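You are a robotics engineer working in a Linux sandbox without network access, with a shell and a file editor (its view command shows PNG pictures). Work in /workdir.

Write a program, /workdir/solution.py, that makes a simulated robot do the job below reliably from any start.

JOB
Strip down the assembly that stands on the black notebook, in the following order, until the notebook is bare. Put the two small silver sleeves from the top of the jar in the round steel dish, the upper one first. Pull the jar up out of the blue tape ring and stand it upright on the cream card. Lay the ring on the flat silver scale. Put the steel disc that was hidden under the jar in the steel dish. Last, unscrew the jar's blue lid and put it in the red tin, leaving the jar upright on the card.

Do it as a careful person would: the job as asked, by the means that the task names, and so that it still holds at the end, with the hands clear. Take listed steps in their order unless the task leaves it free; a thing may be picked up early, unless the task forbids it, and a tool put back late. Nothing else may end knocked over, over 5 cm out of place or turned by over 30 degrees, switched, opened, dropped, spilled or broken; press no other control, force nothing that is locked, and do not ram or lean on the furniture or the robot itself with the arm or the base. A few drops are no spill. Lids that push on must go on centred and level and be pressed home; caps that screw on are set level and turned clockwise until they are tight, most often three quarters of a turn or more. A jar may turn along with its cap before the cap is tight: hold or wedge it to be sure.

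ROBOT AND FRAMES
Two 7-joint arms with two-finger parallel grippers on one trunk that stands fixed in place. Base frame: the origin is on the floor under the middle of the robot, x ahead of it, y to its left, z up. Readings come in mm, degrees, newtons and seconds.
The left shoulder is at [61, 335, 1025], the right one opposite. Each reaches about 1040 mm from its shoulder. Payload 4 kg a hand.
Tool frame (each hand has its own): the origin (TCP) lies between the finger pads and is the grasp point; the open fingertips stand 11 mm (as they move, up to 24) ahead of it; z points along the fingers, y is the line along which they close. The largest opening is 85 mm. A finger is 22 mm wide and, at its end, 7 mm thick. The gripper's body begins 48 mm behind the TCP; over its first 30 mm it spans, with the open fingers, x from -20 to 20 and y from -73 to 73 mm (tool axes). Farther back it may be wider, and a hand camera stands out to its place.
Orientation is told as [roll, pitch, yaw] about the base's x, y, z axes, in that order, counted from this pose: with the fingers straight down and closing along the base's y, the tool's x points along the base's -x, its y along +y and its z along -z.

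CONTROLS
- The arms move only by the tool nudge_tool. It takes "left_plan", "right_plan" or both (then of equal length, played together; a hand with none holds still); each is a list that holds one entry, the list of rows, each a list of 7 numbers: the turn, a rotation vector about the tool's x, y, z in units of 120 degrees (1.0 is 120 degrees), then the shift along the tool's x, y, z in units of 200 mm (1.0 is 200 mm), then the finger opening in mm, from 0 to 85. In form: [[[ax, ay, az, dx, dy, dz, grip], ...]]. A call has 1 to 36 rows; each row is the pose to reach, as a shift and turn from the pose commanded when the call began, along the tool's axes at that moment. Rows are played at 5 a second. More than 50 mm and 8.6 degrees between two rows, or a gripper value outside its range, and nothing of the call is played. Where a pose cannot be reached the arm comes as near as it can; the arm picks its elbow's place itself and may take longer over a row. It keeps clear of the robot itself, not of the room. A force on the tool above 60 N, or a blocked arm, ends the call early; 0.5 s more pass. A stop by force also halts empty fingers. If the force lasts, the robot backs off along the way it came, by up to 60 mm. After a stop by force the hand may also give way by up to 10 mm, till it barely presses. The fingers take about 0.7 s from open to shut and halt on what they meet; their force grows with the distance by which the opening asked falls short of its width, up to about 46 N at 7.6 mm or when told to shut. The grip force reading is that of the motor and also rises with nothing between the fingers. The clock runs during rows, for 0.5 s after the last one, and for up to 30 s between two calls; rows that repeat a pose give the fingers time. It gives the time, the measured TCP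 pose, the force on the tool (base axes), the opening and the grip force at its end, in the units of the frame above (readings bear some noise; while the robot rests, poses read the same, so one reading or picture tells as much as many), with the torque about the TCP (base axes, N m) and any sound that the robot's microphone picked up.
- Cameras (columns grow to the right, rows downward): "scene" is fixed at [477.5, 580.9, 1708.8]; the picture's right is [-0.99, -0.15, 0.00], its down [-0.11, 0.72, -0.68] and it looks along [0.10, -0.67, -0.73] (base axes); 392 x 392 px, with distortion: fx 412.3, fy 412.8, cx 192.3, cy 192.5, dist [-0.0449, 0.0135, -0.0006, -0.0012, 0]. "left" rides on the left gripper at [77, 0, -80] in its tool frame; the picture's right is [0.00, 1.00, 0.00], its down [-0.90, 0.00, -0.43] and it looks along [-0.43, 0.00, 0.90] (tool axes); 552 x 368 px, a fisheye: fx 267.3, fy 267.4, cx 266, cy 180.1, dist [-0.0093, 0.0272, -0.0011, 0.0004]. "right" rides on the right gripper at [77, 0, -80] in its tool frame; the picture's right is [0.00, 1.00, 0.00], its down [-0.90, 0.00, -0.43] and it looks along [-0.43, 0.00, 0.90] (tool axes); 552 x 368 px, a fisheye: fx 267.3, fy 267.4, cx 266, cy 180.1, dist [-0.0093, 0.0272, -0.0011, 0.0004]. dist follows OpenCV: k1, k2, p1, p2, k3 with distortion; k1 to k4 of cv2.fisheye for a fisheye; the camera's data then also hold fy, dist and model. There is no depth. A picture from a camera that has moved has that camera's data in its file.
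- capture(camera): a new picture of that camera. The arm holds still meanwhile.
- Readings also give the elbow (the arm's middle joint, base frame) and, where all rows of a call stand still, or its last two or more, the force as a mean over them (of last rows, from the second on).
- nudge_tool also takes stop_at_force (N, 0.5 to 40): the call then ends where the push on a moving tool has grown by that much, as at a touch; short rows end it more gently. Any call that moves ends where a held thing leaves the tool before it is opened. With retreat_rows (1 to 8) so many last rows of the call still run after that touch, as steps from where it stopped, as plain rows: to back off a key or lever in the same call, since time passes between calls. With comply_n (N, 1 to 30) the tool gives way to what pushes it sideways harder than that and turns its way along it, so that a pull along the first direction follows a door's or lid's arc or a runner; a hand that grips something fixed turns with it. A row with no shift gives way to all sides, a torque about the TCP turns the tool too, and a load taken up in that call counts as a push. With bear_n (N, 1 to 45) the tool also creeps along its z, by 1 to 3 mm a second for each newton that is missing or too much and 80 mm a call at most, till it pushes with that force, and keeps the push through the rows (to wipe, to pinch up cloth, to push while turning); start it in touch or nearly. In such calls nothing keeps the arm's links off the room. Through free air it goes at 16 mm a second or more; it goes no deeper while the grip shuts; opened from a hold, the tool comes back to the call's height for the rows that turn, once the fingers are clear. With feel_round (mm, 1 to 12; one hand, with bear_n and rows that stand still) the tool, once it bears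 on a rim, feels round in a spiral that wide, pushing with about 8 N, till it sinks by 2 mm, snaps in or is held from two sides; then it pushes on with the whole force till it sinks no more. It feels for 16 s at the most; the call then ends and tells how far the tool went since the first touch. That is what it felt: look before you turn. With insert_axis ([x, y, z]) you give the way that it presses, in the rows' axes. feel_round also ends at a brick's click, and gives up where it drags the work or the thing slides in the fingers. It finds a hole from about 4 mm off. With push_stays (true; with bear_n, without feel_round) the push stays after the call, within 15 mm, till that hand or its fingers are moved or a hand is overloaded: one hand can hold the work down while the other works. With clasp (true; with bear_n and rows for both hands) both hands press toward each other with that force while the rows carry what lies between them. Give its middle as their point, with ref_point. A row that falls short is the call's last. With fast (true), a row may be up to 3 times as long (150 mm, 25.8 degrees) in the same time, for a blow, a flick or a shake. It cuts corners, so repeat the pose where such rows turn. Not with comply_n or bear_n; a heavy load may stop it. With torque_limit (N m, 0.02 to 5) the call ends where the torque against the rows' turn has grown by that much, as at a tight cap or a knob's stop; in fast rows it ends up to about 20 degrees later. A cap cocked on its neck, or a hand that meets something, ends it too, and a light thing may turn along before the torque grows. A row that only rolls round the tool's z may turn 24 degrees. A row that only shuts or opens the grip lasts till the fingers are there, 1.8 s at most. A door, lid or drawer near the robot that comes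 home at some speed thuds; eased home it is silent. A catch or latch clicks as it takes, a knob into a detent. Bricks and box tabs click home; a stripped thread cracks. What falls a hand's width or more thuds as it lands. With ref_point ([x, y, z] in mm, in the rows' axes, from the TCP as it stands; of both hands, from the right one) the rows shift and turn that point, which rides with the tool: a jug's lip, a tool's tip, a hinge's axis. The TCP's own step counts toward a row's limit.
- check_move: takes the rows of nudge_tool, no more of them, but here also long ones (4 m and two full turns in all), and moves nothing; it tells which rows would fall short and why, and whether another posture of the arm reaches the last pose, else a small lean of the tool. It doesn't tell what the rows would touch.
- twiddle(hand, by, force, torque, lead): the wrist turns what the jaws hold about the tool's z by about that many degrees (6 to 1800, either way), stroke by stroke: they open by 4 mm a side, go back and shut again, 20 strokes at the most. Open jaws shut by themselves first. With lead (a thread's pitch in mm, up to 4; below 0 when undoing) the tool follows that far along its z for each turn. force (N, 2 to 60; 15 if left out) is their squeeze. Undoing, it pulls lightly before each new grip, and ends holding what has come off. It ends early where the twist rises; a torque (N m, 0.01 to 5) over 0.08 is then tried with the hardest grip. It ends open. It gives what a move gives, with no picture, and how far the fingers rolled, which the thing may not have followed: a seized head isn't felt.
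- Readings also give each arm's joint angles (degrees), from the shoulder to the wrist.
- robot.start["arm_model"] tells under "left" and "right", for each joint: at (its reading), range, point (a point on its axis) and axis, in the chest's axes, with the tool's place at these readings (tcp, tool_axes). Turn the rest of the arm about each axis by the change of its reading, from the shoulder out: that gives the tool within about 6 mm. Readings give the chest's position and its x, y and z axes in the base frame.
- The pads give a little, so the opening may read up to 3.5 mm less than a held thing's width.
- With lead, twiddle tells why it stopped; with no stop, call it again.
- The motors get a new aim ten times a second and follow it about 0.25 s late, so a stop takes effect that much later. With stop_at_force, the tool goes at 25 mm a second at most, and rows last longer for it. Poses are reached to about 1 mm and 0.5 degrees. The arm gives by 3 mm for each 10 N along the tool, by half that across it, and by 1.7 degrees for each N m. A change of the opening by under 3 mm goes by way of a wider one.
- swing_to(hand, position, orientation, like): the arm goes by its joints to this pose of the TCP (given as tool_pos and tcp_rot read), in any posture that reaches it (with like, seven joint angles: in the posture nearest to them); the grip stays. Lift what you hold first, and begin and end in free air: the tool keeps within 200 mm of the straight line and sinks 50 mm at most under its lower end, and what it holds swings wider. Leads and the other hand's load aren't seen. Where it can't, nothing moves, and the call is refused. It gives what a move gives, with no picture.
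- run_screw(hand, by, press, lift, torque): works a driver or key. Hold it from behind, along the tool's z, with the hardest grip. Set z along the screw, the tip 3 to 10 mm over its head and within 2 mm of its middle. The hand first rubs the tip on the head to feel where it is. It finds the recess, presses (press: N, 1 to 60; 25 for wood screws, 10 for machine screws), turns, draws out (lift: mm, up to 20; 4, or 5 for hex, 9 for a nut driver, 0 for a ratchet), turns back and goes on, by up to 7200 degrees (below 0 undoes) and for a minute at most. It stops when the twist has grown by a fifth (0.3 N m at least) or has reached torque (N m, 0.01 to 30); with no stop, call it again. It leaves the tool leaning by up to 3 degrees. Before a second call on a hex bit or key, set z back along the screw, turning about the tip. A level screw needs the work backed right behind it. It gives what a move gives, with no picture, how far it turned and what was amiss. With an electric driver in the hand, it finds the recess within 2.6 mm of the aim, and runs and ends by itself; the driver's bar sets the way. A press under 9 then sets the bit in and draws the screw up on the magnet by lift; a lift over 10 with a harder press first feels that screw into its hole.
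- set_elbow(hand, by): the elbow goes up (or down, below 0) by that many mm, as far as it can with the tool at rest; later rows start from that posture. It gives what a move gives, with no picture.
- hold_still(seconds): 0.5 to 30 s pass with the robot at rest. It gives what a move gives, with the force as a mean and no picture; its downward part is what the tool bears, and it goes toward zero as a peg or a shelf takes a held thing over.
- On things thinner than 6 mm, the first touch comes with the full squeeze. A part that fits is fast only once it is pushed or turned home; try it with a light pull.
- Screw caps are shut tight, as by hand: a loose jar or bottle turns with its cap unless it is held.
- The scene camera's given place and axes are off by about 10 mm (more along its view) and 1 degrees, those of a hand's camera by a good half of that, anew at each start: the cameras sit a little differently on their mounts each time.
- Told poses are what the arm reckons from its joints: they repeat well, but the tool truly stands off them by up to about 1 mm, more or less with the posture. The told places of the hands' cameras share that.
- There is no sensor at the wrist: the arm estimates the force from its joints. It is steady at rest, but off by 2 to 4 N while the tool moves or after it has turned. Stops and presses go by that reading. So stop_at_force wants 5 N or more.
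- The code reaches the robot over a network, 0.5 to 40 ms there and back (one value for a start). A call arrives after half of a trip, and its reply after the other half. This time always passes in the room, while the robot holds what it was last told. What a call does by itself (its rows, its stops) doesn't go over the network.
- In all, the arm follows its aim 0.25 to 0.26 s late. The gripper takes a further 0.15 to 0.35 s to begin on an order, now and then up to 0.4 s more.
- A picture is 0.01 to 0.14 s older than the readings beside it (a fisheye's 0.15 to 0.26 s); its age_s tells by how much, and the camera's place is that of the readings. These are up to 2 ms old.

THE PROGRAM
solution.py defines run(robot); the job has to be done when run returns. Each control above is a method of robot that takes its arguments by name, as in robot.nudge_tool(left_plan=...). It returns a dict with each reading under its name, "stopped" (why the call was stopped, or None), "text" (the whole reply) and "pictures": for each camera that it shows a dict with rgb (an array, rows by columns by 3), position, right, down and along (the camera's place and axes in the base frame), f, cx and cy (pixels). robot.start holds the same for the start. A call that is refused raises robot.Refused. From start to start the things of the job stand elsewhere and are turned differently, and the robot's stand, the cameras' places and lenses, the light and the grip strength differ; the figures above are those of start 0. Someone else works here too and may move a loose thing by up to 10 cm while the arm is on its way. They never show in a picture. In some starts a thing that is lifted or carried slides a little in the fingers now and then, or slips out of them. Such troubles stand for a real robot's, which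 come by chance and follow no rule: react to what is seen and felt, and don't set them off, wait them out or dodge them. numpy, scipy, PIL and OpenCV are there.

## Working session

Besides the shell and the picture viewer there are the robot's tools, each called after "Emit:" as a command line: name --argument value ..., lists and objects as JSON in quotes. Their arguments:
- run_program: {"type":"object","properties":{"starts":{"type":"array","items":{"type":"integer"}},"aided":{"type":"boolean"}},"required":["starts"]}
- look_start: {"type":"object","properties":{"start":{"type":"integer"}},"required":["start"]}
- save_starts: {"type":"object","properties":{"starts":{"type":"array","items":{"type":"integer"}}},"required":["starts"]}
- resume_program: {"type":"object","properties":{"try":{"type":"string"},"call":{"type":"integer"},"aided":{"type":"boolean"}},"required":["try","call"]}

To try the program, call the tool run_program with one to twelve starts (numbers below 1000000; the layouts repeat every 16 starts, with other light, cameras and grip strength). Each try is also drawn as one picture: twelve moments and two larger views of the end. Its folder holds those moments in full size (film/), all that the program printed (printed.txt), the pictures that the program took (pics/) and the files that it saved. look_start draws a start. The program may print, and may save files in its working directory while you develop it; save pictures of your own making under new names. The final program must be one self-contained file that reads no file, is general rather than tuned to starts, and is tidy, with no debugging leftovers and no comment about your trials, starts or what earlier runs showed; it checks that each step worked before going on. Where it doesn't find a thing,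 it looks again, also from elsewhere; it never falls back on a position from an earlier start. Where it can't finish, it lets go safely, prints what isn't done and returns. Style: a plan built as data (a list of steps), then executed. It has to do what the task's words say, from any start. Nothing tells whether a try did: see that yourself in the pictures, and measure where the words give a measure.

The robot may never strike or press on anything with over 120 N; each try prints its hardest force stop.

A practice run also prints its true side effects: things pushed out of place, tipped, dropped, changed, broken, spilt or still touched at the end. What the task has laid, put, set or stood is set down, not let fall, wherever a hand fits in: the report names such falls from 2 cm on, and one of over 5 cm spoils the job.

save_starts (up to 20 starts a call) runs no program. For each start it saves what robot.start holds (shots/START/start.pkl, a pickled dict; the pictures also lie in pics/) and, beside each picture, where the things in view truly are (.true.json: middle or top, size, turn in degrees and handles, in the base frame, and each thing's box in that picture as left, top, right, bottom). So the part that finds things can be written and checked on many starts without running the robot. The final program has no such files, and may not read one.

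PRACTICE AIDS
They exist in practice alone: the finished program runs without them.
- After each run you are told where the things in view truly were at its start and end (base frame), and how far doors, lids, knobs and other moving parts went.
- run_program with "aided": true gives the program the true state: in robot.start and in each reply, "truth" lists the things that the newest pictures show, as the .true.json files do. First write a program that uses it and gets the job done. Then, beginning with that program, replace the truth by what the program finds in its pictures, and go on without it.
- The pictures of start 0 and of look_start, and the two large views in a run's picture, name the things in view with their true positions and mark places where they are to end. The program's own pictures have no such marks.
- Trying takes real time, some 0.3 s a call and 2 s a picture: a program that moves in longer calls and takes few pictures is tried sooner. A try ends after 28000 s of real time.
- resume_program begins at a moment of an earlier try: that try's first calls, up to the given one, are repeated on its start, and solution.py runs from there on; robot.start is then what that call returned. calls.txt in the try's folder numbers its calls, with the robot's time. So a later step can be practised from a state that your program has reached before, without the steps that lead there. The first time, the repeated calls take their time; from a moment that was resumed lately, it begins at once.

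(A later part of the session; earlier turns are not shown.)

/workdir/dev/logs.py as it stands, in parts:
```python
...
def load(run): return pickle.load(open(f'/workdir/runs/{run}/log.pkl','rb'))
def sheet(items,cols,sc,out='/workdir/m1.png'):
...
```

```bash
cd /workdir && cat dev/aided1.py
```

```text
import pickle
SEEN={}
def trace(h,last,arrived,options):
    L=h.reply; s=h.side
    for t in L.get('truth',[]):
        n=t['name']
        if n in('steel dish','reject tin','route card','parts scale','notebook'):
            c=np.array(t['centre']+[t['yaw']])
            if n in SEEN and np.abs(SEEN[n]-c).max()>3: print('NOTE SHIFT',L['time_s'],n,SEEN[n],c)
            SEEN[n]=c
    ex=[l for l in L['text'].split('\n') if not l.startswith(('left_','right_','chest','time_s')) and 'allow a turn' not in l and 'as much as was asked' not in l]
    print(f"t{L['time_s']:.1f} {s} {np.round(last.p,1)} h{last.heading:.0f} t{last.tilt:.0f} -> {L[s+'_tool_pos']} F{L[s+'_wrist_force']} w{L[s+'_grip_width']} q{np.round(L[s+'_joint angles']).astype(int).tolist()} e{np.round(L[s+'_elbow']).astype(int).tolist()}",'' if arrived else ('touch' if L['stopped'] and not ex else 'SHORT'),'NOTE '+str(ex) if ex else '')
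NAMES={'jar':'sample jar','dish':'steel dish','tin':'reject tin','card':'route card','ring':'masking tape','disc':'steel disc','lid':'jar lid','pan':'parts scale pan'}
class W:
    def __init__(s,robot):
        s.r=robot; s.T={}; s.log=[]; s.upd(robot.start)
    def upd(s,r):
        sp=[]
        for t in r['truth']:
            n=t['name']; c=np.array(t.get('centre',t.get('top')),float)
            if n=='parts scale': n='parts scale pan'; c=c+[18,0,9]
            if n=='aluminium spacer': sp.append((c.tolist(),t['tilt'])); continue
            if n in s.T and n in('steel dish','reject tin','route card','parts scale pan','notebook') and np.linalg.norm(s.T[n]-c)>4: print('NOTE MOVED',n,s.T[n],c)
            s.T[n]=c
        s.sp=sp
    def look(s,h,tag):
        r=s.r.capture(camera=h.side); s.upd(r); p,a=h.measured()
        s.log.append(dict(tag=tag,side=h.side,pic=r['pictures'][h.side],truth=r['truth'],tcp=p,axes=a,width=h.read('grip_width'),known=dict(s.T)))
        print('  look',tag,s.sp,[(t['name'],t['centre'],t['tilt']) for t in r['truth'] if t['name'] in('sample jar','jar lid','masking tape','steel disc','steel dish')])
    def __getitem__(s,k): return s.T[NAMES[k]]
def front(p):
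    return max((p.p+p.axes@[101,y,-83])[0] for y in(-15,15))
def tilt_for(h,pts,lo=5,low=None,lim=1e9):
    for t in range(lo,46):
        if all(h.reaches(Pose(p,h.radial(p)+d,t)) for p,d in pts) and (low is None or front(low(t))<=lim): return t
    return 45
def free(w): return max(w['jar'][0]+105 if False else w.T['notebook'][0]+105 if 'notebook' in w.T else 0,w['pan'][0]+92,w['tin'][0]+50,w['dish'][0]+50)
def grab(h,w):
    g=h.fingers(0)
    if abs(g-w)>4: raise Trouble(f'grip {g}')
    h.holding=g
def setdown(h,pose):
    if h.go(pose+UP*9,step=6,stop_at_force=7): h.go(pose+UP*-6,step=1.5,stop_at_force=5)
    print('NOTE setdown dz',(h.pose.p-pose.p)[2].round(1))
def home(h): return Pose([600,h.sign*300,1150],0,27)
def job(robot,w):
    L,R=Hand(robot,'left'),Hand(robot,'right')
    for h in(L,R):
        h.move(Pose([430,h.sign*300,1180],-h.sign*90,0),home(h)); w.look(h,'home')
    for h in(R,L):
        A=w['jar']; rad=h.radial(A)
        for d,t,back,z in((-50,30,60,1130),(0,35,130,1120),(50,30,60,1130),(0,22,30,1110)):
            p=Pose(at(A,z)-way(rad+d)*back,rad+d,t)
            while not h.reaches(p): p=p+way(rad)*-10
            h.move(p); w.look(h,'calib')
        if h is R: h.move(home(h))
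    h=L
    for top,side in((1056,1),(1036,-1)):
        A,D=w['jar'],w['dish']
        t=tilt_for(h,[(at(A,top+25),0),(at(D,975),0)],10,lambda t:pinch(at(D,912),h.radial(D),t,22),free(w)); print('NOTE sleeve tilt',t)
        g=pinch(at(A,top-12),h.radial(A),t,22)
        hov=g+(UP*45+way(g.heading)*-25)
        h.move(h.pose.at_height(max(h.pose.p[2],hov.p[2])) if h.reaches(h.pose.at_height(hov.p[2])) else Pose(at(h.pose.p-way(h.pose.heading)*60,hov.p[2]),h.pose.heading,max(t,25)),hov,opening=50); w.look(h,'pick sleeve')
        h.move(g+UP*20,g,step=10); grab(h,22); h.move(g+UP*15,step=8)
        for k in range(3):
            D=w['dish']; hd=h.radial(D); q=pinch(at(D,912),hd,t,22)
            hov=q+(UP*55+way(hd)*-20)
            if k==0:
                mid=h.pose+ (at(D,0)-at(A,0))/gap(A,D)*100
                h.move(mid,hov)
            else: h.move(hov)
            w.look(h,'place sleeve')
            if gap(w['dish'],D)<4: break
        h.move(q+UP*38); setdown(h,q); h.fingers(28)
        h.move(q+UP*24,step=8); h.fingers(0); hd=h.radial(D)+27*side
        NN=lambda r,t: pinch(at(D+way(hd)*(r+6.5*np.tan(np.radians(t))),917.5),hd,t,0,-11)
        tp=tilt_for(h,[(at(D+way(hd)*15,965),27*side)],10,lambda t:NN(13.5,t),free(w)); print('NOTE push tilt',tp)
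        N=lambda r: NN(r,tp)
        h.move(N(-5)+UP*22,step=10)
        h.move(N(13.5)+UP*20,step=10); h.move(N(13.5),step=4,stop_at_force=6); h.move(N(-16.3),step=3); h.move(N(-10),N(-10)+UP*25,q+(UP*60+way(hd)*-30),step=15); h.fingers(50); w.look(h,'check sleeve')
    h.move(Pose([540,330,1100],0,27)); 
    h=R; A,C=w['jar'],w['card']
    t=tilt_for(h,[(at(A,1010),0),(at(C,1010),0)],12)
    g=pinch(at(A,964),h.radial(A),t,64,-3)
    h.move(g+(UP*85+way(g.heading)*-25),opening=85); w.look(h,'pick jar')
    h.move(g+UP*55,g,step=12); grab(h,64); h.move(g+UP*27,step=6); w.look(h,'lifted jar')
    for k in range(3):
        C=w['card']; q=pinch(at(C,939),h.radial(C),t,64,-3); h.move(q+UP*52,step=25); w.look(h,'place jar')
        if gap(w['card'],C)<4: break
    setdown(h,q); h.fingers(85); h.move(q+UP*55,q+(UP*90+way(q.heading)*-25),step=20); w.look(h,'check jar')
    A,S=w['ring'],w['pan']; t=tilt_for(h,[(at(A,1045),0),(at(S,1045),0)],10)
    hd=h.radial(A); g=pinch(at(A+way(hd+90)*47,920),hd,t,19)
    h.move(g+(UP*95+way(hd)*-25),opening=34); w.look(h,'pick ring')
    h.move(g+UP*30,step=20); h.move(g,step=8,stop_at_force=8); grab(h,19); h.move(g+UP*95,step=15)
    for k in range(3):
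        S=w['pan']; hd=h.radial(S); q=pinch(at(S+way(hd+90)*47,925),hd,t,19); h.move(q+UP*90); w.look(h,'place ring')
        if gap(w['pan'],S)<4: break
    h.move(q+UP*25); setdown(h,q); h.fingers(34); h.move(q+UP*30,q+(UP*95+way(hd)*-25),step=20); w.look(h,'check ring')
    h.move(Pose([540,-330,1130],0,27))
    h=L; A,D=w['disc'],w['dish']; t=tilt_for(h,[(at(A,975),0),(at(D+way(h.radial(D))*10,975),0)],10,lambda t:pinch(at(D+way(h.radial(D))*10,910),h.radial(D),t,44,5-0.1*t),free(w)); ah=5-0.1*t; print('NOTE disc tilt',t)
    g=pinch(at(A,914.3+(11+ah)*np.sin(np.radians(t))),h.radial(A),t,44,ah)
    h.move(g+(UP*80+way(g.heading)*-25),opening=62); w.look(h,'pick disc')
    h.move(g+UP*25,step=20); h.move(g,step=5); grab(h,44); h.move(g+UP*40,step=12)
    for k in range(3):
        D=w['dish']; hd=h.radial(D); q=pinch(at(D+way(hd)*10,905.3+(11+ah)*np.sin(np.radians(t))),hd,t,44,ah); hov=q+(UP*55+way(hd)*-25); h.move(hov); w.look(h,'place disc')
        if gap(w['dish'],D)<4: break
    h.move(q+UP*38); setdown(h,q); h.fingers(47.5); h.move(q+UP*14,step=5); h.move(q+UP*35,hov,step=10,opening=40); w.look(h,'check disc')
    # lid
    J=w['jar']; hh=max(-88,L.radial(J)-40); 
    g=pinch(at(J+way(hh)*8,944),hh,72,64)
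    pre=g+g.axes[:,2]*-75
    h.move(h.pose+UP*60 if h.reaches(h.pose+UP*60) else h.pose+(UP*60+way(h.pose.heading)*-50),pre+UP*70,pre,opening=85); w.look(h,'hold jar')
    h.move(g,step=6,stop_at_force=8); grab(h,63)
    h=R; Tn=w['tin']; tt=tilt_for(h,[(at(Tn,975),0)],12,lambda t:pinch(at(Tn,926),h.radial(Tn),t,54,-3),free(w))
    best=None
    for t in(12,18,24,30,36):
        ok=[d for d in range(-45,46,5) if h.reaches(pinch(at(J,1005),hh+180+d,t,54))]
        if ok and (best is None or len(ok)>len(best[1])+1): best=t,ok
    t,ok=best; a,b=hh+180+ok[0],hh+180+ok[-1]; print('NOTE strokes',t,a,b,'tin tilt',tt)
    P=lambda hd,dz=0,t=t,z=981: pinch(at(J,z+dz),hd,t,54)
    h.move(P(a)+(UP*110+way(a)*-60),opening=66); h.move(P(a)+(UP*45+way(a)*-20)); w.look(h,'pick lid')
    h.move(P(a,18),P(a),step=5,stop_at_force=8); done=0
    while done<300:
        grab(h,54); h.move(*[P(x,(done+x-a)/120) for x in np.linspace(a,b,13)[1:]]); done+=b-a; h.fingers(64)
        h.move(*[P(x,done/120) for x in np.linspace(b,a,13)[1:]])
    F=lambda hd,dz=0: pinch(at(J,986.5+dz),hd,tt,54,-3)
    h.move(F(a)); grab(h,54); h.move(*[F(a+x) for x in(5,10,15,20,25)])
    if not h.go(F(a+25,14),step=2,stop_at_force=6): raise Trouble('lid fast')
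    h.move(h.pose+(UP*15+way(a)*-15),step=8); w.look(h,'lifted lid'); w.look(L,'open jar')
    L.go(L.pose+UP*-6,step=1,stop_at_force=5); print('NOTE jar down',(L.pose.p-g.p).round(1)); L.fingers(85); L.move(L.pose+g.axes[:,2]*-80,step=12); w.look(L,'open jar'); L.move(L.pose+UP*90,Pose([520,330,1130],0,35))
    for k in range(3):
        Tn=w['tin']; hd=h.radial(Tn); q=pinch(at(Tn+way(hd)*0.1*tt,926),hd,tt,54,-3); hov=q+(UP*(85 if k==0 else 50)+way(hd)*-45); h.move(hov); w.look(h,'place lid')
        if gap(w['tin'],Tn)<4: break
    h.move(q+UP*28); h.go(q,step=2,stop_at_force=5); print('NOTE lid dz',(h.pose.p-q.p)[2].round(1)); h.fingers(57.5); h.move(q+UP*25,hov,step=10); w.look(h,'check lid')
    h.move(hov+(UP*50+way(hd)*-60),home(h)); w.look(h,'end'); L.move(home(L)); w.look(L,'end')
def run(robot):
    w=W(robot)
    try: job(robot,w)
    except (Trouble,robot.Refused) as e:
        print('NOTE FAIL',repr(e)); 
        robot.hold_still(seconds=2)
        for c in('scene','left','right'):
            r=robot.capture(camera=c); print('NOTE after',c,[(t['name'],t['centre'],t['tilt']) for t in r['truth'] if t['name'] in('aluminium spacer','sample jar','jar lid','masking tape','steel disc','steel dish')])
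    pickle.dump(w.log,open('log.pkl','wb'))
```

```bash
cd /workdir && cat dev/vision.py && cat dev/logs.py
```

```text
import numpy as np, cv2
from scipy.spatial.transform import Rotation
from scipy.optimize import least_squares
from motion import *


def spun(points, yaw):
    c, s = np.cos(np.radians(yaw)), np.sin(np.radians(yaw))
    return points @ np.array([[c, s], [-s, c]])


def lifted(points, z):
    return np.concatenate([points, np.full((*points.shape[:-1], 1), float(z))], -1)


class Outline:
    def __init__(self, points, normals, yaws=(0,), polarity=0):
        self.points, self.normals, self.yaws, self.polarity = points, normals, yaws, polarity
        self.size = np.linalg.norm(points, axis=1).max()


def circle(radius, polarity=0):
    a = np.linspace(0, 2 * np.pi, 120, endpoint=False)
    normals = np.column_stack([np.cos(a), np.sin(a)])
    return Outline(normals * radius, normals, polarity=polarity)


def rectangle(length, width, corner, polarity=0):
    points, normals = [], []
    for turn, (a, b) in zip((0, 90, 180, 270), ((length, width), (width, length)) * 2):
        along = np.linspace(corner - b / 2, b / 2 - corner, 30)
        points.append(spun(np.column_stack([np.full(30, a / 2), along]), turn))
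        normals.append(spun(np.tile([1.0, 0.0], (30, 1)), turn))
    return Outline(np.vstack(points), np.vstack(normals), np.arange(0, 180, 2.0), polarity)


def corners(*spans):
    return np.stack(np.meshgrid(*spans), -1).reshape(-1, 3).astype(float)


def finger_hulls(opening):
    w, t = opening / 2, tip_lead(opening)
    pad = np.vstack([corners((-13, 13), (w - 2, w + 9), (t + 2,)), corners((-13, 13), (w - 2, w + 17), (t - 40,))])
    link = np.vstack([corners((-14, 14), (w - 2, w + 17), (t - 38,)), corners((-8, 8), (w + 34,), (t - 46,)),
                      corners((-20, 20), (5, 50), (-55,)), corners((-8, 8), (76,), (-62,))])
    return [hull * [1, s, 1] for hull in (pad, link) for s in (1, -1)]


class View:
    def __init__(self, picture, tcp, axes, opening, mount):
        self.lens = picture
        self.told = picture["position"], np.column_stack([picture[k] for k in ("right", "down", "along")])
        self.rgb = picture["rgb"].astype(np.float32)
        self.remount(mount)
        rows, columns = self.rgb.shape[:2]
        self.clear = np.zeros((rows, columns), np.uint8)
        self.clear[3:-3, 3:-3] = 1
        v, u = np.mgrid[:rows, :columns]
        self.clear[np.hypot(u - picture["cx"], v - picture["cy"]) > 0.52 * columns] = 0
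        for hull in finger_hulls(opening):
            self.hide(tcp + hull @ axes.T)

    def remount(self, mount):
        origin, axes = self.told
        self.origin = origin + axes @ mount[:3]
        self.axes = axes @ Rotation.from_rotvec(mount[3:], degrees=True).as_matrix()

    def hide(self, points):
        cv2.fillConvexPoly(self.clear, cv2.convexHull(self.pixels(points).round().astype(np.int32)), 0)

    def pixels(self, points):
        q = (points - self.origin) @ self.axes
        lens, side = self.lens, np.hypot(q[..., 0], q[..., 1]) + 1e-9
        angle = np.minimum(np.arctan2(side, q[..., 2]), 1.6)
        bent = angle * np.polyval([*lens["dist"][::-1], 1.0], angle ** 2) / side
        return np.stack([lens["f"] * bent * q[..., 0] + lens["cx"], lens["fy"] * bent * q[..., 1] + lens["cy"]], -1).astype(np.float32)

    def sample(self, points):
        uv = self.pixels(points)
        return (cv2.remap(self.rgb, uv, None, cv2.INTER_CUBIC, borderMode=cv2.BORDER_REPLICATE),
                cv2.remap(self.clear, uv, None, cv2.INTER_NEAREST) > 0)

    def grain(self, point):
        return np.linalg.norm(point - self.origin) / self.lens["f"]

    def search(self, outline, near, span, yaws=None, count=4):
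        """The best places for the outline on the level of near, within span of it."""
        res = 1.15 * self.grain(at(self.origin, near[2]) * 0.5 + near * 0.5)
        half = int(outline.size / res) + 2
        nx, ny = (int(s / res) + half for s in np.broadcast_to(span, 2))
        grid = np.stack(np.mgrid[-nx:nx + 1, -ny:ny + 1], -1) * res + near[:2]
        image, seen = self.sample(lifted(grid, near[2]))
        image = cv2.GaussianBlur(image, (0, 0), 0.8)
        gx, gy = (cv2.Sobel(image, cv2.CV_32F, *d, scale=1 / 8) for d in ((0, 1), (1, 0)))
        if outline.polarity:
            a, b = gx.mean(2), gy.mean(2)
            scale = seen / np.sqrt(a * a + b * b + FAINT ** 2)
        else:
            a, b = (gx * gx - gy * gy).mean(2), (2 * gx * gy).mean(2)
            scale = seen / ((gx * gx + gy * gy).mean(2) + FAINT ** 2)
        fields = [(f).astype(np.float32) for f in (a * scale, b * scale, seen)]
        best = np.full(seen.shape, -1.0, np.float32)
        turn = np.zeros(seen.shape)
        for yaw in outline.yaws if yaws is None else yaws:
            i, j = (spun(outline.points, yaw) / res + half).round().astype(int).T
            u, v = spun(outline.normals, yaw).T
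            weights = (u * outline.polarity, v * outline.polarity) if outline.polarity else (u * u - v * v, 2 * u * v)
            sums = []
            for field, weight in zip(fields, (*weights, 1.0)):
                kernel = np.zeros((2 * half + 1,) * 2, np.float32)
                np.add.at(kernel, (i, j), weight / len(i))
                sums.append(cv2.filter2D(field, -1, kernel, borderType=cv2.BORDER_CONSTANT))
            score = (sums[0] + sums[1]) / np.maximum(sums[2], LEAST_SEEN)
            turn[score > best] = yaw
            best = np.maximum(best, score)
        best[:half], best[-half:], best[:, :half], best[:, -half:] = -1, -1, -1, -1
        found = []
        for _ in range(count):
            i, j = np.unravel_index(best.argmax(), best.shape)
            if best[i, j] < 0.2:
                break
            found.append((at(grid[i, j], near[2]), turn[i, j], float(best[i, j])))
            best[np.linalg.norm(grid - grid[i, j], axis=-1) < max(0.3 * outline.size, 5)] = -1
        return found

    def refine(self, outline, centre, yaw):
        res, swell = self.grain(centre), 0.0
        for reach in (3.5, 2.5, 2.0):
            points, normals = spun(outline.points + swell * outline.normals, yaw), spun(outline.normals, yaw)
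            steps = np.arange(-reach - 1, reach + 1.01, 0.25) * res
            image, seen = self.sample(lifted(centre[:2] + points[:, None] + normals[:, None] * steps[:, None], centre[2]))
            image = cv2.blur(image, (3, 1))
            slope = (image[:, 8:] - image[:, :-8]) / 2
            strength = slope.mean(2) * outline.polarity if outline.polarity else np.sqrt((slope ** 2).mean(2))
            peak = strength.argmax(1)
            top = strength.max(1)
            offset = steps[4:-4][peak]
            weight = seen.all(1) * (peak > 0) * (peak < strength.shape[1] - 1) * np.clip(top / FAINT - 0.5, 0, 1)
            lever = points[:, 0] * normals[:, 1] - points[:, 1] * normals[:, 0]
            model = np.column_stack([normals, np.radians(lever), np.ones(len(points))])
            change = np.zeros(4)
            for width in (2.0, 1.0, 0.6, 0.4, 0.4):
                w = weight / (1 + ((offset - model @ change) / (width * res)) ** 2)
                prior = np.diag([0.05, 0.05, 0.01, STIFF])
                change = np.linalg.solve(model.T @ (model * w[:, None]) + prior, model.T @ (w * offset) - prior @ [0, 0, 0, swell])
            centre, yaw, swell = centre + [*change[:2], 0], yaw + change[2], swell + change[3]
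        fits = weight * (np.abs(offset - model @ change) < 0.8 * res)
        return centre, yaw, swell, fits.sum() / max(seen.all(1).sum(), LEAST_SEEN * len(points))

FAINT=2.5; LEAST_SEEN=0.6; STIFF=1.0

def joined(*outlines):
    return Outline(np.vstack([o.points for o in outlines]), np.vstack([o.normals for o in outlines]))

def tint(view, points):
    colours, seen = view.sample(points[None])
    white = np.median(view.rgb[(view.clear > 0) & (view.rgb.min(2) > np.percentile(view.rgb.min(2), 55))], axis=0)
    return np.median(colours[seen], axis=0) / white if seen.any() else np.zeros(3)
import pickle,glob,sys,numpy as np,cv2
def load(run): return pickle.load(open(f'/workdir/runs/{run}/log.pkl','rb'))
def sheet(items,cols,sc,out='/workdir/m1.png'):
    T=[]
    for name,im in items:
        c=cv2.resize(np.ascontiguousarray(im[:,:,::-1] if im.ndim==3 else np.dstack([im]*3)),None,fx=sc,fy=sc,interpolation=cv2.INTER_AREA if sc<1 else cv2.INTER_LINEAR)
        cv2.putText(c,name,(3,12),0,0.42,(0,255,255),1); T.append(c)
    H=max(t.shape[0] for t in T); W=max(t.shape[1] for t in T)
    T=[cv2.copyMakeBorder(t,0,H-t.shape[0],0,W-t.shape[1],0) for t in T]
    while len(T)%cols: T.append(np.zeros_like(T[0]))
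    cv2.imwrite(out,np.vstack([np.hstack(T[i:i+cols]) for i in range(0,len(T),cols)]))
```

```bash
cd /workdir && for f in t2 t4 t5 t7 t8 clear; do echo "--- $f"; cat dev/$f.py; done; cat dev/notes.sh; cat dev/mont.py; ls runs
```

```text
--- t2
import sys,os,time; sys.path.insert(0,'/workdir/dev')
from logs import *; from vision import *
SH={'masking tape':(circle(56),12.5),'reject tin':(circle(44.5),17.5),'steel dish':(circle(44.5),17.5),'jar lid':(circle(27),7.5),'steel disc':(circle(22),6),'aluminium spacer':(circle(11),10),
 'route card':(rectangle(105,74,3,-1),0.3),'parts scale':(rectangle(170,220,18),9)}
ZT={'masking tape':938,'reject tin':935,'steel dish':935,'jar lid':1016}
rows=[]
for r in sys.argv[1:]:
    L=load(r)
    for i,e in enumerate(L):
        v=View(e['pic'],e['tcp'],e['axes'],e['width'],np.zeros(6))
        for t in e['truth']:
            if t['name'] not in SH: continue
            if t['name']=='steel disc' and i<20 or t['name']=='aluminium spacer' and t['centre'][2]==1026 and i<13: continue
            o,dz=SH[t['name']]; c=np.array(t['centre'],float); c[2]=t['foot_top_z'][1]
            if not v.sample(c[None,None])[1][0,0] and np.linalg.norm(c-e['tcp'])>60: continue
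            f=v.search(o,c,10,yaws=[t['yaw']] if len(o.yaws)>1 else None,count=1)
            if not f: rows.append((r,i,e['tag'],e['side'],t['name'],c,None)); continue
            p,y,sw,fit=v.refine(o,f[0][0],f[0][1])
            rows.append((r,i,e['tag'],e['side'],t['name'],c,dict(p=p,yaw=y,swell=sw,fit=fit,score=f[0][2],ray=(p-v.origin)@v.axes,told=v.told)))
pickle.dump(rows,open('/tmp/rows.pkl','wb'))
--- t4
import sys,os,time,collections; sys.path.insert(0,'/workdir/dev')
from logs import *; from vision import *
R=pickle.load(open('/tmp/rows.pkl','rb'))
def meet(told,mount,ray,z):
    o=told[0]+told[1]@mount[:3]; d=told[1]@Rotation.from_rotvec(mount[3:],degrees=True).apply(ray)
    return (o+d*(z-o[2])/d[2])[:2]
def calib(obs,truth=False):
    def res(m):
        out=[m[:3]/4,m[3:]/0.6]; G=collections.defaultdict(list)
        for r in obs: G[r[4],tuple(r[5])].append((meet(r[6]['told'],m,r[6]['ray'],r[5][2]),1/(0.3+np.linalg.norm(r[6]['ray'])**2/abs(r[6]['told'][0][2]-r[5][2])/600)))
        for k,g in G.items():
            P=np.array([a for a,b in g]); w=np.array([b for a,b in g])[:,None]
            c=np.array(k[1][:2]) if truth else (P*w**2).sum(0)/(w**2).sum()
            out.append(((P-c)*w).ravel())
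        return np.concatenate(out)
    s=least_squares(res,np.zeros(6),loss='soft_l1'); return s.x,np.sqrt(np.mean(s.fun[6:]**2))
def good(r,names): return r[6] and r[4] in names and r[6]['score']>0.6 and r[6]['fit']>0.7 and (r[4]!='aluminium spacer' or r[5][2]==1056)
E_=collections.defaultdict(list); M={}
for run in sorted({r[0] for r in R}):
    for side in('left','right'):
        rows=[r for r in R if r[0]==run and r[3]==side and r[6]]
        names=('masking tape','aluminium spacer','reject tin','route card')
        m,rms=calib([r for r in rows if r[2] in('home','calib') and good(r,names)])
        mt,rt=calib([r for r in rows if good(r,names)],True); M[run,side]=m
        print(run[-2:],side[0],m.round(1),round(rms,2),'| true',mt.round(1),round(rt,2))
        for r in rows: E_[r[4],r[2]].append(np.linalg.norm(meet(r[6]['told'],m,r[6]['ray'],r[5][2])-r[5][:2]))
pickle.dump(M,open('/tmp/mounts.pkl','wb'))
for k,g in sorted(E_.items()):
    if k[1] in('home','calib') or any(w in k[1] for w in {'masking tape':['ring','pick jar'],'reject tin':['e lid','ck lid'],'steel dish':['e sleeve','ck sleeve','e disc','eck disc'],'jar lid':['lid','k jar','hold'],'steel disc':['disc','pick ring'],'aluminium spacer':['sleeve','k disc'],'route card':['e jar','ck jar'],'parts scale':['e ring']}[k[0]]):
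        print(k[0][-6:],k[1],np.percentile(g,[50,85,100]).round(1),end='; ')

print()
for run in('010_start43','010_start35'):
  for side in('left','right'):
    print(run,side)
    D=collections.defaultdict(list)
    for r in R:
        if r[0]==run and r[3]==side and good(r,names) and r[1]<24: D[r[1],r[2]].append(f"{r[4][-4:]}{(meet(r[6]['told'],M[run,side],r[6]['ray'],r[5][2])-r[5][:2]).round(1)}")
    for k,d in D.items(): print('  ',k,*d)
--- t5
import sys,os,time,collections; sys.path.insert(0,'/workdir/dev')
from logs import *; from vision import *
R=pickle.load(open('/tmp/rows.pkl','rb'))
def good(r,names): return r[6] and r[4] in names and r[6]['score']>0.6 and r[6]['fit']>0.7 and (r[4]!='aluminium spacer' or r[5][2]==1056)
names=('masking tape','aluminium spacer','reject tin','route card')
for run in sorted({r[0] for r in R}):
    L=load(run)
    for side in('left','right'):
        rows=[r for r in R if r[0]==run and r[3]==side and good(r,names)]
        pic=L[rows[0][1]]['pic']
        ray=np.array([r[6]['ray'] for r in rows]); O=np.array([r[6]['told'][0] for r in rows]); A=np.array([r[6]['told'][1] for r in rows]); P=np.array([r[5] for r in rows])
        def uv(q,e=(0,0,0)):
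            s=np.hypot(q[:,0],q[:,1]); t=np.arctan2(s,q[:,2]); return q[:,:2]*(t*(1+e[0]/100+e[1]/100*t*t)/s)[:,None]*[1,1+e[2]/100]*267
        out=[]
        for n in(0,1,2,3):
            def res(m):
                e=np.r_[m[6:],np.zeros(3-n)]
                q=np.einsum('ni,nij->nj',P-O,A)-m[:3]; q=q@Rotation.from_rotvec(m[3:6],degrees=True).as_matrix()
                return ((uv(q,e)-uv(ray))).ravel()
            s=least_squares(res,np.zeros(6+n),loss='soft_l1'); out.append(f"{np.sqrt(np.mean(s.fun**2)):.2f} z{s.x[2]:.1f} {s.x[6:].round(1)}")
        print(run[-2:],side[0],pic['f'],pic['cx'],pic['cy'],pic['dist'][:2],*out,sep=' | ')
--- t7
import sys,os,time,collections; sys.path.insert(0,'/workdir/dev')
from logs import *; from vision import *
M=pickle.load(open('/tmp/mounts.pkl','rb'))
SH={'masking tape':(circle(56),938,.87),'reject tin':(circle(44.5),935,.8),'steel dish':(circle(44),935,.8),'route card':(rectangle(105,74,3,-1),900,.8),'parts scale':(rectangle(168,218,18),918,.8),'notebook':(rectangle(155,210,6,1),913,.85)}
out=[]
for r in sys.argv[1:]:
    L=load(r); T={t['name']:t for e in L[:10] for t in e['truth']}
    for i in(0,1,3,7):
        e=L[i]; v=View(e['pic'],e['tcp'],e['axes'],e['width'],np.zeros(6))
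        for n,(o,z,ins) in SH.items():
            t0=time.time()
            for p,y,s in v.search(o,np.array([670,v.origin[1],z]),(230,380),count=4):
                p,y,sw,fit=v.refine(o,p,y)
                c=tint(v,lifted(p[:2]+spun(o.points*ins,y),z)); c2=tint(v,lifted(p[:2]+spun(o.points+o.normals*10,y),z))
                out.append((n,gap(p,T[n]['centre'])<25,r[-2:],i,p[:2].round(),round(s,2),round(fit,2),round(sw,1),c.round(2),c2.mean().round(2),round(time.time()-t0,2)))
pickle.dump(out,open('/tmp/o7.pkl','wb'))
for n in SH:
    print(n,'time',max(o[-1] for o in out if o[0]==n))
    tr=sorted([o for o in out if o[0]==n and o[1]],key=lambda o:o[5]+o[6]); fa=sorted([o for o in out if o[0]==n and not o[1] and not(n in('reject tin','steel dish') and (o[8][0]>1.6*o[8][1])!=(n=='reject tin'))],key=lambda o:-o[5]-o[6])
    C=np.array([o[8] for o in tr]); print('  true',len(tr),'colour',C.min(0),C.max(0),'r/g',(C[:,0]/C[:,1]).min().round(2),(C[:,0]/C[:,1]).max().round(2),'b/r',(C[:,2]/C[:,0]).min().round(2),'around',min(o[9] for o in tr))
    for o in tr[:3]: print('   T',*o[2:-1])
    for o in fa[:4]: print('   F',*o[2:-1])
--- t8
import sys,os; sys.path.insert(0,'/workdir/dev')
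from logs import *; from vision import *
M=pickle.load(open('/tmp/mounts.pkl','rb')); it=[]
for r in['010_start33','010_start34','010_start37','010_start39','010_start44','010_start47']:
    L=load(r)
    for i in(11,15,25):
        e=L[i]; v=View(e['pic'],e['tcp'],e['axes'],e['width'],M[r,'left']); c=np.array([t['centre'] for t in e['truth'] if t['name']=='steel dish'][0])
        g=np.stack(np.mgrid[52:-52:-0.33,52:-52:-0.33],-1)+c[:2]
        im=v.sample(lifted(g,935))[0].clip(0,255).astype(np.uint8)
        for a in range(0,360,15):
            for R in(45,): cv2.circle(im,(int(157.5+R/.33*np.cos(np.radians(a))),int(157.5+R/.33*np.sin(np.radians(a)))),1,(255,0,0),-1)
        it.append((f'{r[-2:]} {i}',im))
sheet(it,6,1.0)
--- clear
from base import *
from scipy.spatial import cKDTree
def box(x,y,z,s=5):
    g=[np.linspace(a,b,max(2,int((b-a)/s)+1)) for a,b in(x,y,z)]
    return np.stack(np.meshgrid(*g),-1).reshape(-1,3)
def cyl(r,z):
    a=np.linspace(0,2*np.pi,48); return np.array([[r*np.cos(t),r*np.sin(t),k] for t in a for k in np.arange(z[0],z[1],5)])
def hand(w):
    t=tipl(w); P=[]
    for s in(1,-1):
        P.append(box((-11,11),(w/2,w/2+7.5),(t-38,t),3)*[1,s,1])
        P.append(box((-14,14),(w/2,w/2+33),(t-55,t-38))*[1,s,1])
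    P+=[box((-20,20),(-73,73),(-88,-35)),box((-15,15),(-38,38),(-105,-80)),cyl(38,(-150,-100)),cyl(46,(-350,-150)),box((-55,-30),(-15,15),(-120,-83)),box((38,87),(-50,50),(-170,-142))]
    c,s=np.cos(np.radians(25.5)),np.sin(np.radians(25.5))
    B=box((-15,15),(-15,15),(-24,0),4); P.append(np.stack([77+B[:,0]*c-B[:,2]*s,B[:,1],-80+B[:,0]*s+B[:,2]*c-3],-1))
    P.append(box((38,75),(-5,5),(-125,-105)))
    return np.vstack(P)
if __name__=='__main__':
  for th,z,back in((78,945,10),(82,950,8),(72,940,8)):
    R=att(0,th); g=UP(z)-R[:,2]*(tipl(64)-back); H=hand(63)@R.T+g; tr=cKDTree(H)
    print('holder',th,z,'lowest',H[:,2].min().round(1))
    print('   ',list(range(0,181,15)))
    for t2 in(0,10,15,20,25,30,35):
        row=[]
        for hd in range(0,181,15):
            R2=att(hd,t2); g2=UP(985)-R2[:,2]*(tipl(54)-6)
            row.append(int(tr.query(hand(62)@R2.T+g2)[0].min()))
        print(t2,row)
for d in "$@"; do echo "== $d"; grep -h "NOTE\|SHORT" $d/printed.txt | cut -c1-${W:-330}; done
import sys,cv2,numpy as np
out=sys.argv[1]; cols=int(sys.argv[2]); sc=float(sys.argv[3]); fs=sys.argv[4:]
ims=[cv2.imread(f) for f in fs]
H=max(i.shape[0] for i in ims); W=max(i.shape[1] for i in ims)
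T=[]
for f,i in zip(fs,ims):
    c=np.zeros((H,W,3),np.uint8); c[:i.shape[0],:i.shape[1]]=i
    c=cv2.resize(c,None,fx=sc,fy=sc,interpolation=cv2.INTER_AREA if sc<1 else cv2.INTER_CUBIC)
    p=f.split('/'); cv2.putText(c,(p[-3][:14]+' ' if len(p)>2 else '')+p[-1][:-4],(3,12),0,0.42,(0,255,255),1); T.append(c)
while len(T)%cols: T.append(np.zeros_like(T[0]))
cv2.imwrite(out,np.vstack([np.hstack(T[i:i+cols]) for i in range(0,len(T),cols)]))
002_start0
003_start0
004_start0
005_start0
006_start0
007_start0
008_start16
008_start21
009_start16
009_start21
010_start33
010_start34
010_start35
010_start37
010_start39
010_start43
010_start44
010_start47
```

View /workdir/start0/pics/000_scene.png

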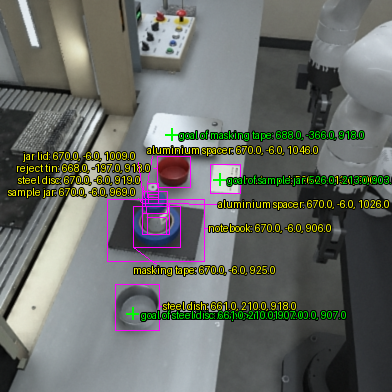

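```bash
cd /workdir && python3 -c "
import sys; sys.path.insert(0,'dev')
from logs import *
L=load('010_start37')
sheet([(f'{i} {e[\"tag\"]} {e[\"side\"]}',e['pic']['rgb']) for i,e in enumerate(L)],6,0.55)
print(len(L)); print({k:(v if k!='rgb' else v.shape) for k,v in L[0]['pic'].items()}); print(L[0]['truth'])
"; cat runs/010_start37/printed.txt | cut -c1-200 | head -30; tail -5 runs/010_start37/calls.txt
```

```text
35
{'position': array([ 632.1,  299.8, 1255.9]), 'right': array([-0.0048, -1.    , -0.0041]), 'down': array([-0.9997,  0.0049, -0.0257]), 'along': array([ 0.0258,  0.004 , -0.9997]), 'f': 267.3, 'cx': 266.0, 'cy': 180.1, 'fy': 267.4, 'dist': array([-0.0093,  0.0272, -0.0011,  0.0004]), 'model': 'fisheye', 'age_s': 0.174, 'rgb': (368, 552, 3)}
[{'name': 'aluminium spacer', 'centre': [670.0, 175.0, 1046.0], 'size': [22.0, 22.0, 20.0], 'yaw': -90.0, 'tilt': 0, 'foot_top_z': [1036.0, 1056.0]}, {'name': 'steel dish', 'centre': [813.0, 540.0, 918.0], 'size': [90.0, 88.0, 35.0], 'yaw': 148.0, 'tilt': 0, 'foot_top_z': [900.0, 935.0]}, {'name': 'aluminium spacer', 'centre': [670.0, 175.0, 1026.0], 'size': [22.0, 22.0, 20.0], 'yaw': -90.0, 'tilt': 0, 'foot_top_z': [1016.0, 1036.0]}, {'name': 'sample jar', 'centre': [670.0, 175.0, 969.0], 'size': [64.0, 64.0, 88.0], 'yaw': -90.0, 'tilt': 0, 'foot_top_z': [925.0, 1013.0]}, {'name': 'route card', 'centre': [542.0, 4.0, 900.0], 'size': [105.0, 74.0, 0.0], 'yaw': 108.0, 'tilt': 0, 'foot_top_z': [900.0, 900.0]}, {'name': 'masking tape', 'centre': [670.0, 175.0, 925.0], 'size': [112.0, 112.0, 25.0], 'yaw': -90.0, 'tilt': 0, 'foot_top_z': [913.0, 938.0]}, {'name': 'parts scale pan', 'top': [688.0, -185.0, 918.0], 'size': [146.0, 140.0], 'yaw': -90.0}, {'name': 'steel disc', 'centre': [670.0, 175.0, 919.0], 'size': [44.0, 44.0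, 12.0], 'yaw': -90.0, 'tilt': 0, 'foot_top_z': [913.0, 925.0]}, {'name': 'reject tin', 'centre': [723.0, -5.0, 918.0], 'size': [90.0, 88.0, 35.0], 'yaw': 5.0, 'tilt': 0, 'foot_top_z': [900.0, 935.0]}, {'name': 'jar lid', 'centre': [670.0, 175.0, 1009.0], 'size': [54.0, 54.0, 15.0], 'yaw': -90.0, 'tilt': 0, 'foot_top_z': [1001.0, 1016.0]}, {'name': 'notebook', 'centre': [670.0, 175.0, 906.0], 'size': [155.0, 210.0, 13.0], 'yaw': -90.0, 'tilt': 0, 'foot_top_z': [900.0, 913.0]}, {'name': 'parts scale tare button', 'centre': [584.0, -240.0, 919.0], 'handles': [[584.0, -240.0, 921.0]], 'moves': 'slides', 'axis': [0.0, 0.0, -1.0], 'now': -0.0, 'shut_open': [0.0, 2.0]}, {'name': 'parts scale', 'centre': [670.0, -185.0, 909.0], 'size': [170.0, 220.0, 18.0], 'yaw': -90.0, 'tilt': 0, 'foot_top_z': [900.0, 918.0]}]
t5.7 left [ 600.  300. 1150.] h0 t27 -> [600.0, 299.9, 1150.1] F[0.3, -2.8, 2.4] w85.1 q[56, 23, 80, 82, -33, 68, 23] e[164, 193, 1409]  
  look home [([670.0, 175.0, 1046.0], 0), ([670.0, 175.0, 1026.0], 0)] [('steel dish', [813.0, 540.0, 918.0], 0), ('sample jar', [670.0, 175.0, 969.0], 0), ('masking tape', [670.0, 175.0, 925.0], 0), 
t11.3 right [ 600. -300. 1150.] h0 t27 -> [599.8, -300.1, 1150.9] F[3.1, -4.0, 0.9] w85.1 q[28, 12, 31, 81, -8, 61, 3] e[145, -292, 1435]  
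  look home [([670.0, 175.0, 1046.0], 0), ([670.0, 175.0, 1026.0], 0)] [('steel dish', [813.0, 540.0, 918.0], 0), ('sample jar', [670.0, 175.0, 969.0], 0), ('masking tape', [670.0, 175.0, 925.0], 0), 
t14.5 right [ 564.9  146.9 1130. ] h-10 t30 -> [565.2, 146.7, 1129.5] F[2.1, -5.0, -0.1] w85.1 q[61, 49, 28, 25, 3, 92, -54] e[220, -54, 1299]  
  look calib [([670.0, 175.0, 1046.0], 0), ([670.0, 175.0, 1026.0], 0)] [('steel dish', [813.0, 540.0, 918.0], 0), ('sample jar', [670.0, 175.0, 969.0], 0), ('masking tape', [670.0, 175.0, 925.0], 0),
t16.7 right [ 570.4   91.5 1120. ] h40 t35 -> [570.5, 91.4, 1120.2] F[2.1, -4.9, -0.3] w85.1 q[45, 24, 10, 72, -7, 49, 5] e[186, -211, 1408]  
  look calib [([670.0, 175.0, 1046.0], 0), ([670.0, 175.0, 1026.0], 0)] [('steel dish', [813.0, 540.0, 918.0], 0), ('sample jar', [670.0, 175.0, 969.0], 0), ('masking tape', [670.0, 175.0, 925.0], 0),
t18.8 right [ 624.    76.4 1130. ] h90 t30 -> [624.2, 76.6, 1129.1] F[1.2, -4.5, -0.2] w85.1 q[21, 50, -13, 23, -17, 93, 58] e[360, -218, 1298]  
  look calib [([670.0, 175.0, 1046.0], 0), ([670.0, 175.0, 1026.0], 0)] [('steel dish', [813.0, 540.0, 918.0], 0), ('sample jar', [670.0, 175.0, 969.0], 0), ('masking tape', [670.0, 175.0, 925.0], 0),
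t20.8 right [ 624.   136.4 1110. ] h40 t22 -> [623.8, 136.6, 1109.9] F[2.9, -5.1, -0.8] w85.1 q[41, 49, 6, 24, -5, 86, 2] e[304, -128, 1302]  
  look calib [([670.0, 175.0, 1046.0], 0), ([670.0, 175.0, 1026.0], 0)] [('steel dish', [813.0, 540.0, 918.0], 0), ('sample jar', [670.0, 175.0, 969.0], 0), ('masking tape', [670.0, 175.0, 925.0], 0),
t24.8 right [ 600. -300. 1150.] h0 t27 -> [600.0, -299.1, 1149.5] F[3.0, -4.4, -0.7] w85.1 q[18, 12, 17, 80, -3, 61, 0] e[146, -309, 1436]  
t27.1 left [ 644.2  229.2 1130. ] h-65 t30 -> [643.7, 229.6, 1129.4] F[0.2, -1.9, 1.9] w85.1 q[19, 33, 46, 61, -53, 92, 84] e[282, 263, 1376]  
  look calib [([670.0, 175.0, 1046.0], 0), ([670.0, 175.0, 1026.0], 0)] [('steel dish', [813.0, 540.0, 918.0], 0), ('sample jar', [670.0, 175.0, 969.0], 0), ('masking tape', [670.0, 175.0, 925.0], 0),
t29.3 left [ 544.2  207.6 1120. ] h-15 t35 -> [544.2, 207.9, 1119.9] F[2.0, -3.9, 1.7] w85.1 q[95, 11, 96, 103, -25, 46, 24] e[65, 242, 1437]  
  look calib [([670.0, 175.0, 1046.0], 0), ([670.0, 175.0, 1026.0], 0)] [('steel dish', [813.0, 540.0, 918.0], 0), ('sample jar', [670.0, 175.0, 969.0], 0), ('masking tape', [670.0, 175.0, 925.0], 0),
t31.3 left [ 621.1  140.2 1130. ] h35 t30 -> [621.8, 139.8, 1129.9] F[0.9, -2.4, 0.8] w85.1 q[67, 48, 89, 62, -34, 83, -33] e[196, 46, 1304]  
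  look calib [([670.0, 175.0, 1046.0], 0), ([670.0, 175.0, 1026.0], 0)] [('steel dish', [813.0, 540.0, 918.0], 0), ('sample jar', [670.0, 175.0, 969.0], 0), ('masking tape', [670.0, 175.0, 925.0], 0),
t33.4 left [ 641.   182.5 1110. ] h-15 t22 -> [640.8, 183.0, 1110.9] F[1.2, -4.0, 2.1] w85.1 q[50, 33, 68, 70, -40, 75, 27] e[220, 156, 1373]  
  look calib [([670.0, 175.0, 1046.0], 0), ([670.0, 175.0, 1026.0], 0)] [('steel dish', [813.0, 540.0, 918.0], 0), ('sample jar', [670.0, 175.0, 969.0], 0), ('masking tape', [670.0, 175.0, 925.0], 0),
NOTE sleeve tilt 25
t35.0 left [ 636.   183.8 1110.7] h-15 t25 -> [635.8, 183.2, 1110.3] F[1.8, -3.3, 3.3] w50.4 q[53, 31, 69, 75, -40, 70, 28] e[201, 158, 1383]  
  look pick sleeve [([670.0, 175.0, 1046.0], 0), ([670.0, 175.0, 1026.0], 0)] [('steel dish', [813.0, 540.0, 918.0], 0), ('sample jar', [670.0, 175.0, 969.0], 0), ('masking tape', [670.0, 175.0, 925.0
t36.7 left [ 660.2  177.5 1065.7] h-15 t25 -> [660.4, 177.3, 1066.0] F[1.6, -2.3, 1.4] w50.4 q[50, 35, 65, 77, -44, 65, 30] e[227, 148, 1366]  
t38.2 left [ 660.2  177.5 1065.7] h-15 t25 -> [660.1, 177.2, 1065.6] F[1.0, -3.8, 1.4] w21.6 q[50, 35, 66, 77, -45, 66, 31] e[227, 146, 1364]  
t39.1 left [ 660.2  177.5 1080.7] h-15 t25 -> [660.0, 177.5, 1080.5] F[1.0, -3.0, 1.6] w21.6 q[50, 35, 66, 75, -44, 68, 30] e[226, 149, 1367]  
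t42.2 left [784.  531.9 988.7] h16 t25 -> [783.6, 531.8, 988.8] F[0.7, -3.5, 1.5] w21.6 q[6, 55, 62, 52, -56, 69, 24] e[408, 305, 1260]  
  look place sleeve [([793.0, 534.0, 970.0], 0), ([670.0, 175.0, 1026.0], 0)] [('steel dish', [813.0, 540.0, 918.0], 0), ('sample jar', [670.0, 175.0, 969.0], 0), ('masking tape', [670.0, 175.0, 925.0
t43.1 left [803.3 537.3 971.7] h16 t25 -> [803.3, 537.2, 971.2] F[1.5, -2.5, 2.0] w21.6 q[3, 58, 60, 47, -57, 70, 22] e[421, 319, 1240]  
147 242.4 s capture
148 245.2 s nudge_tool
149 245.2 s capture
150 246.3 s nudge_tool
151 246.4 s capture
```

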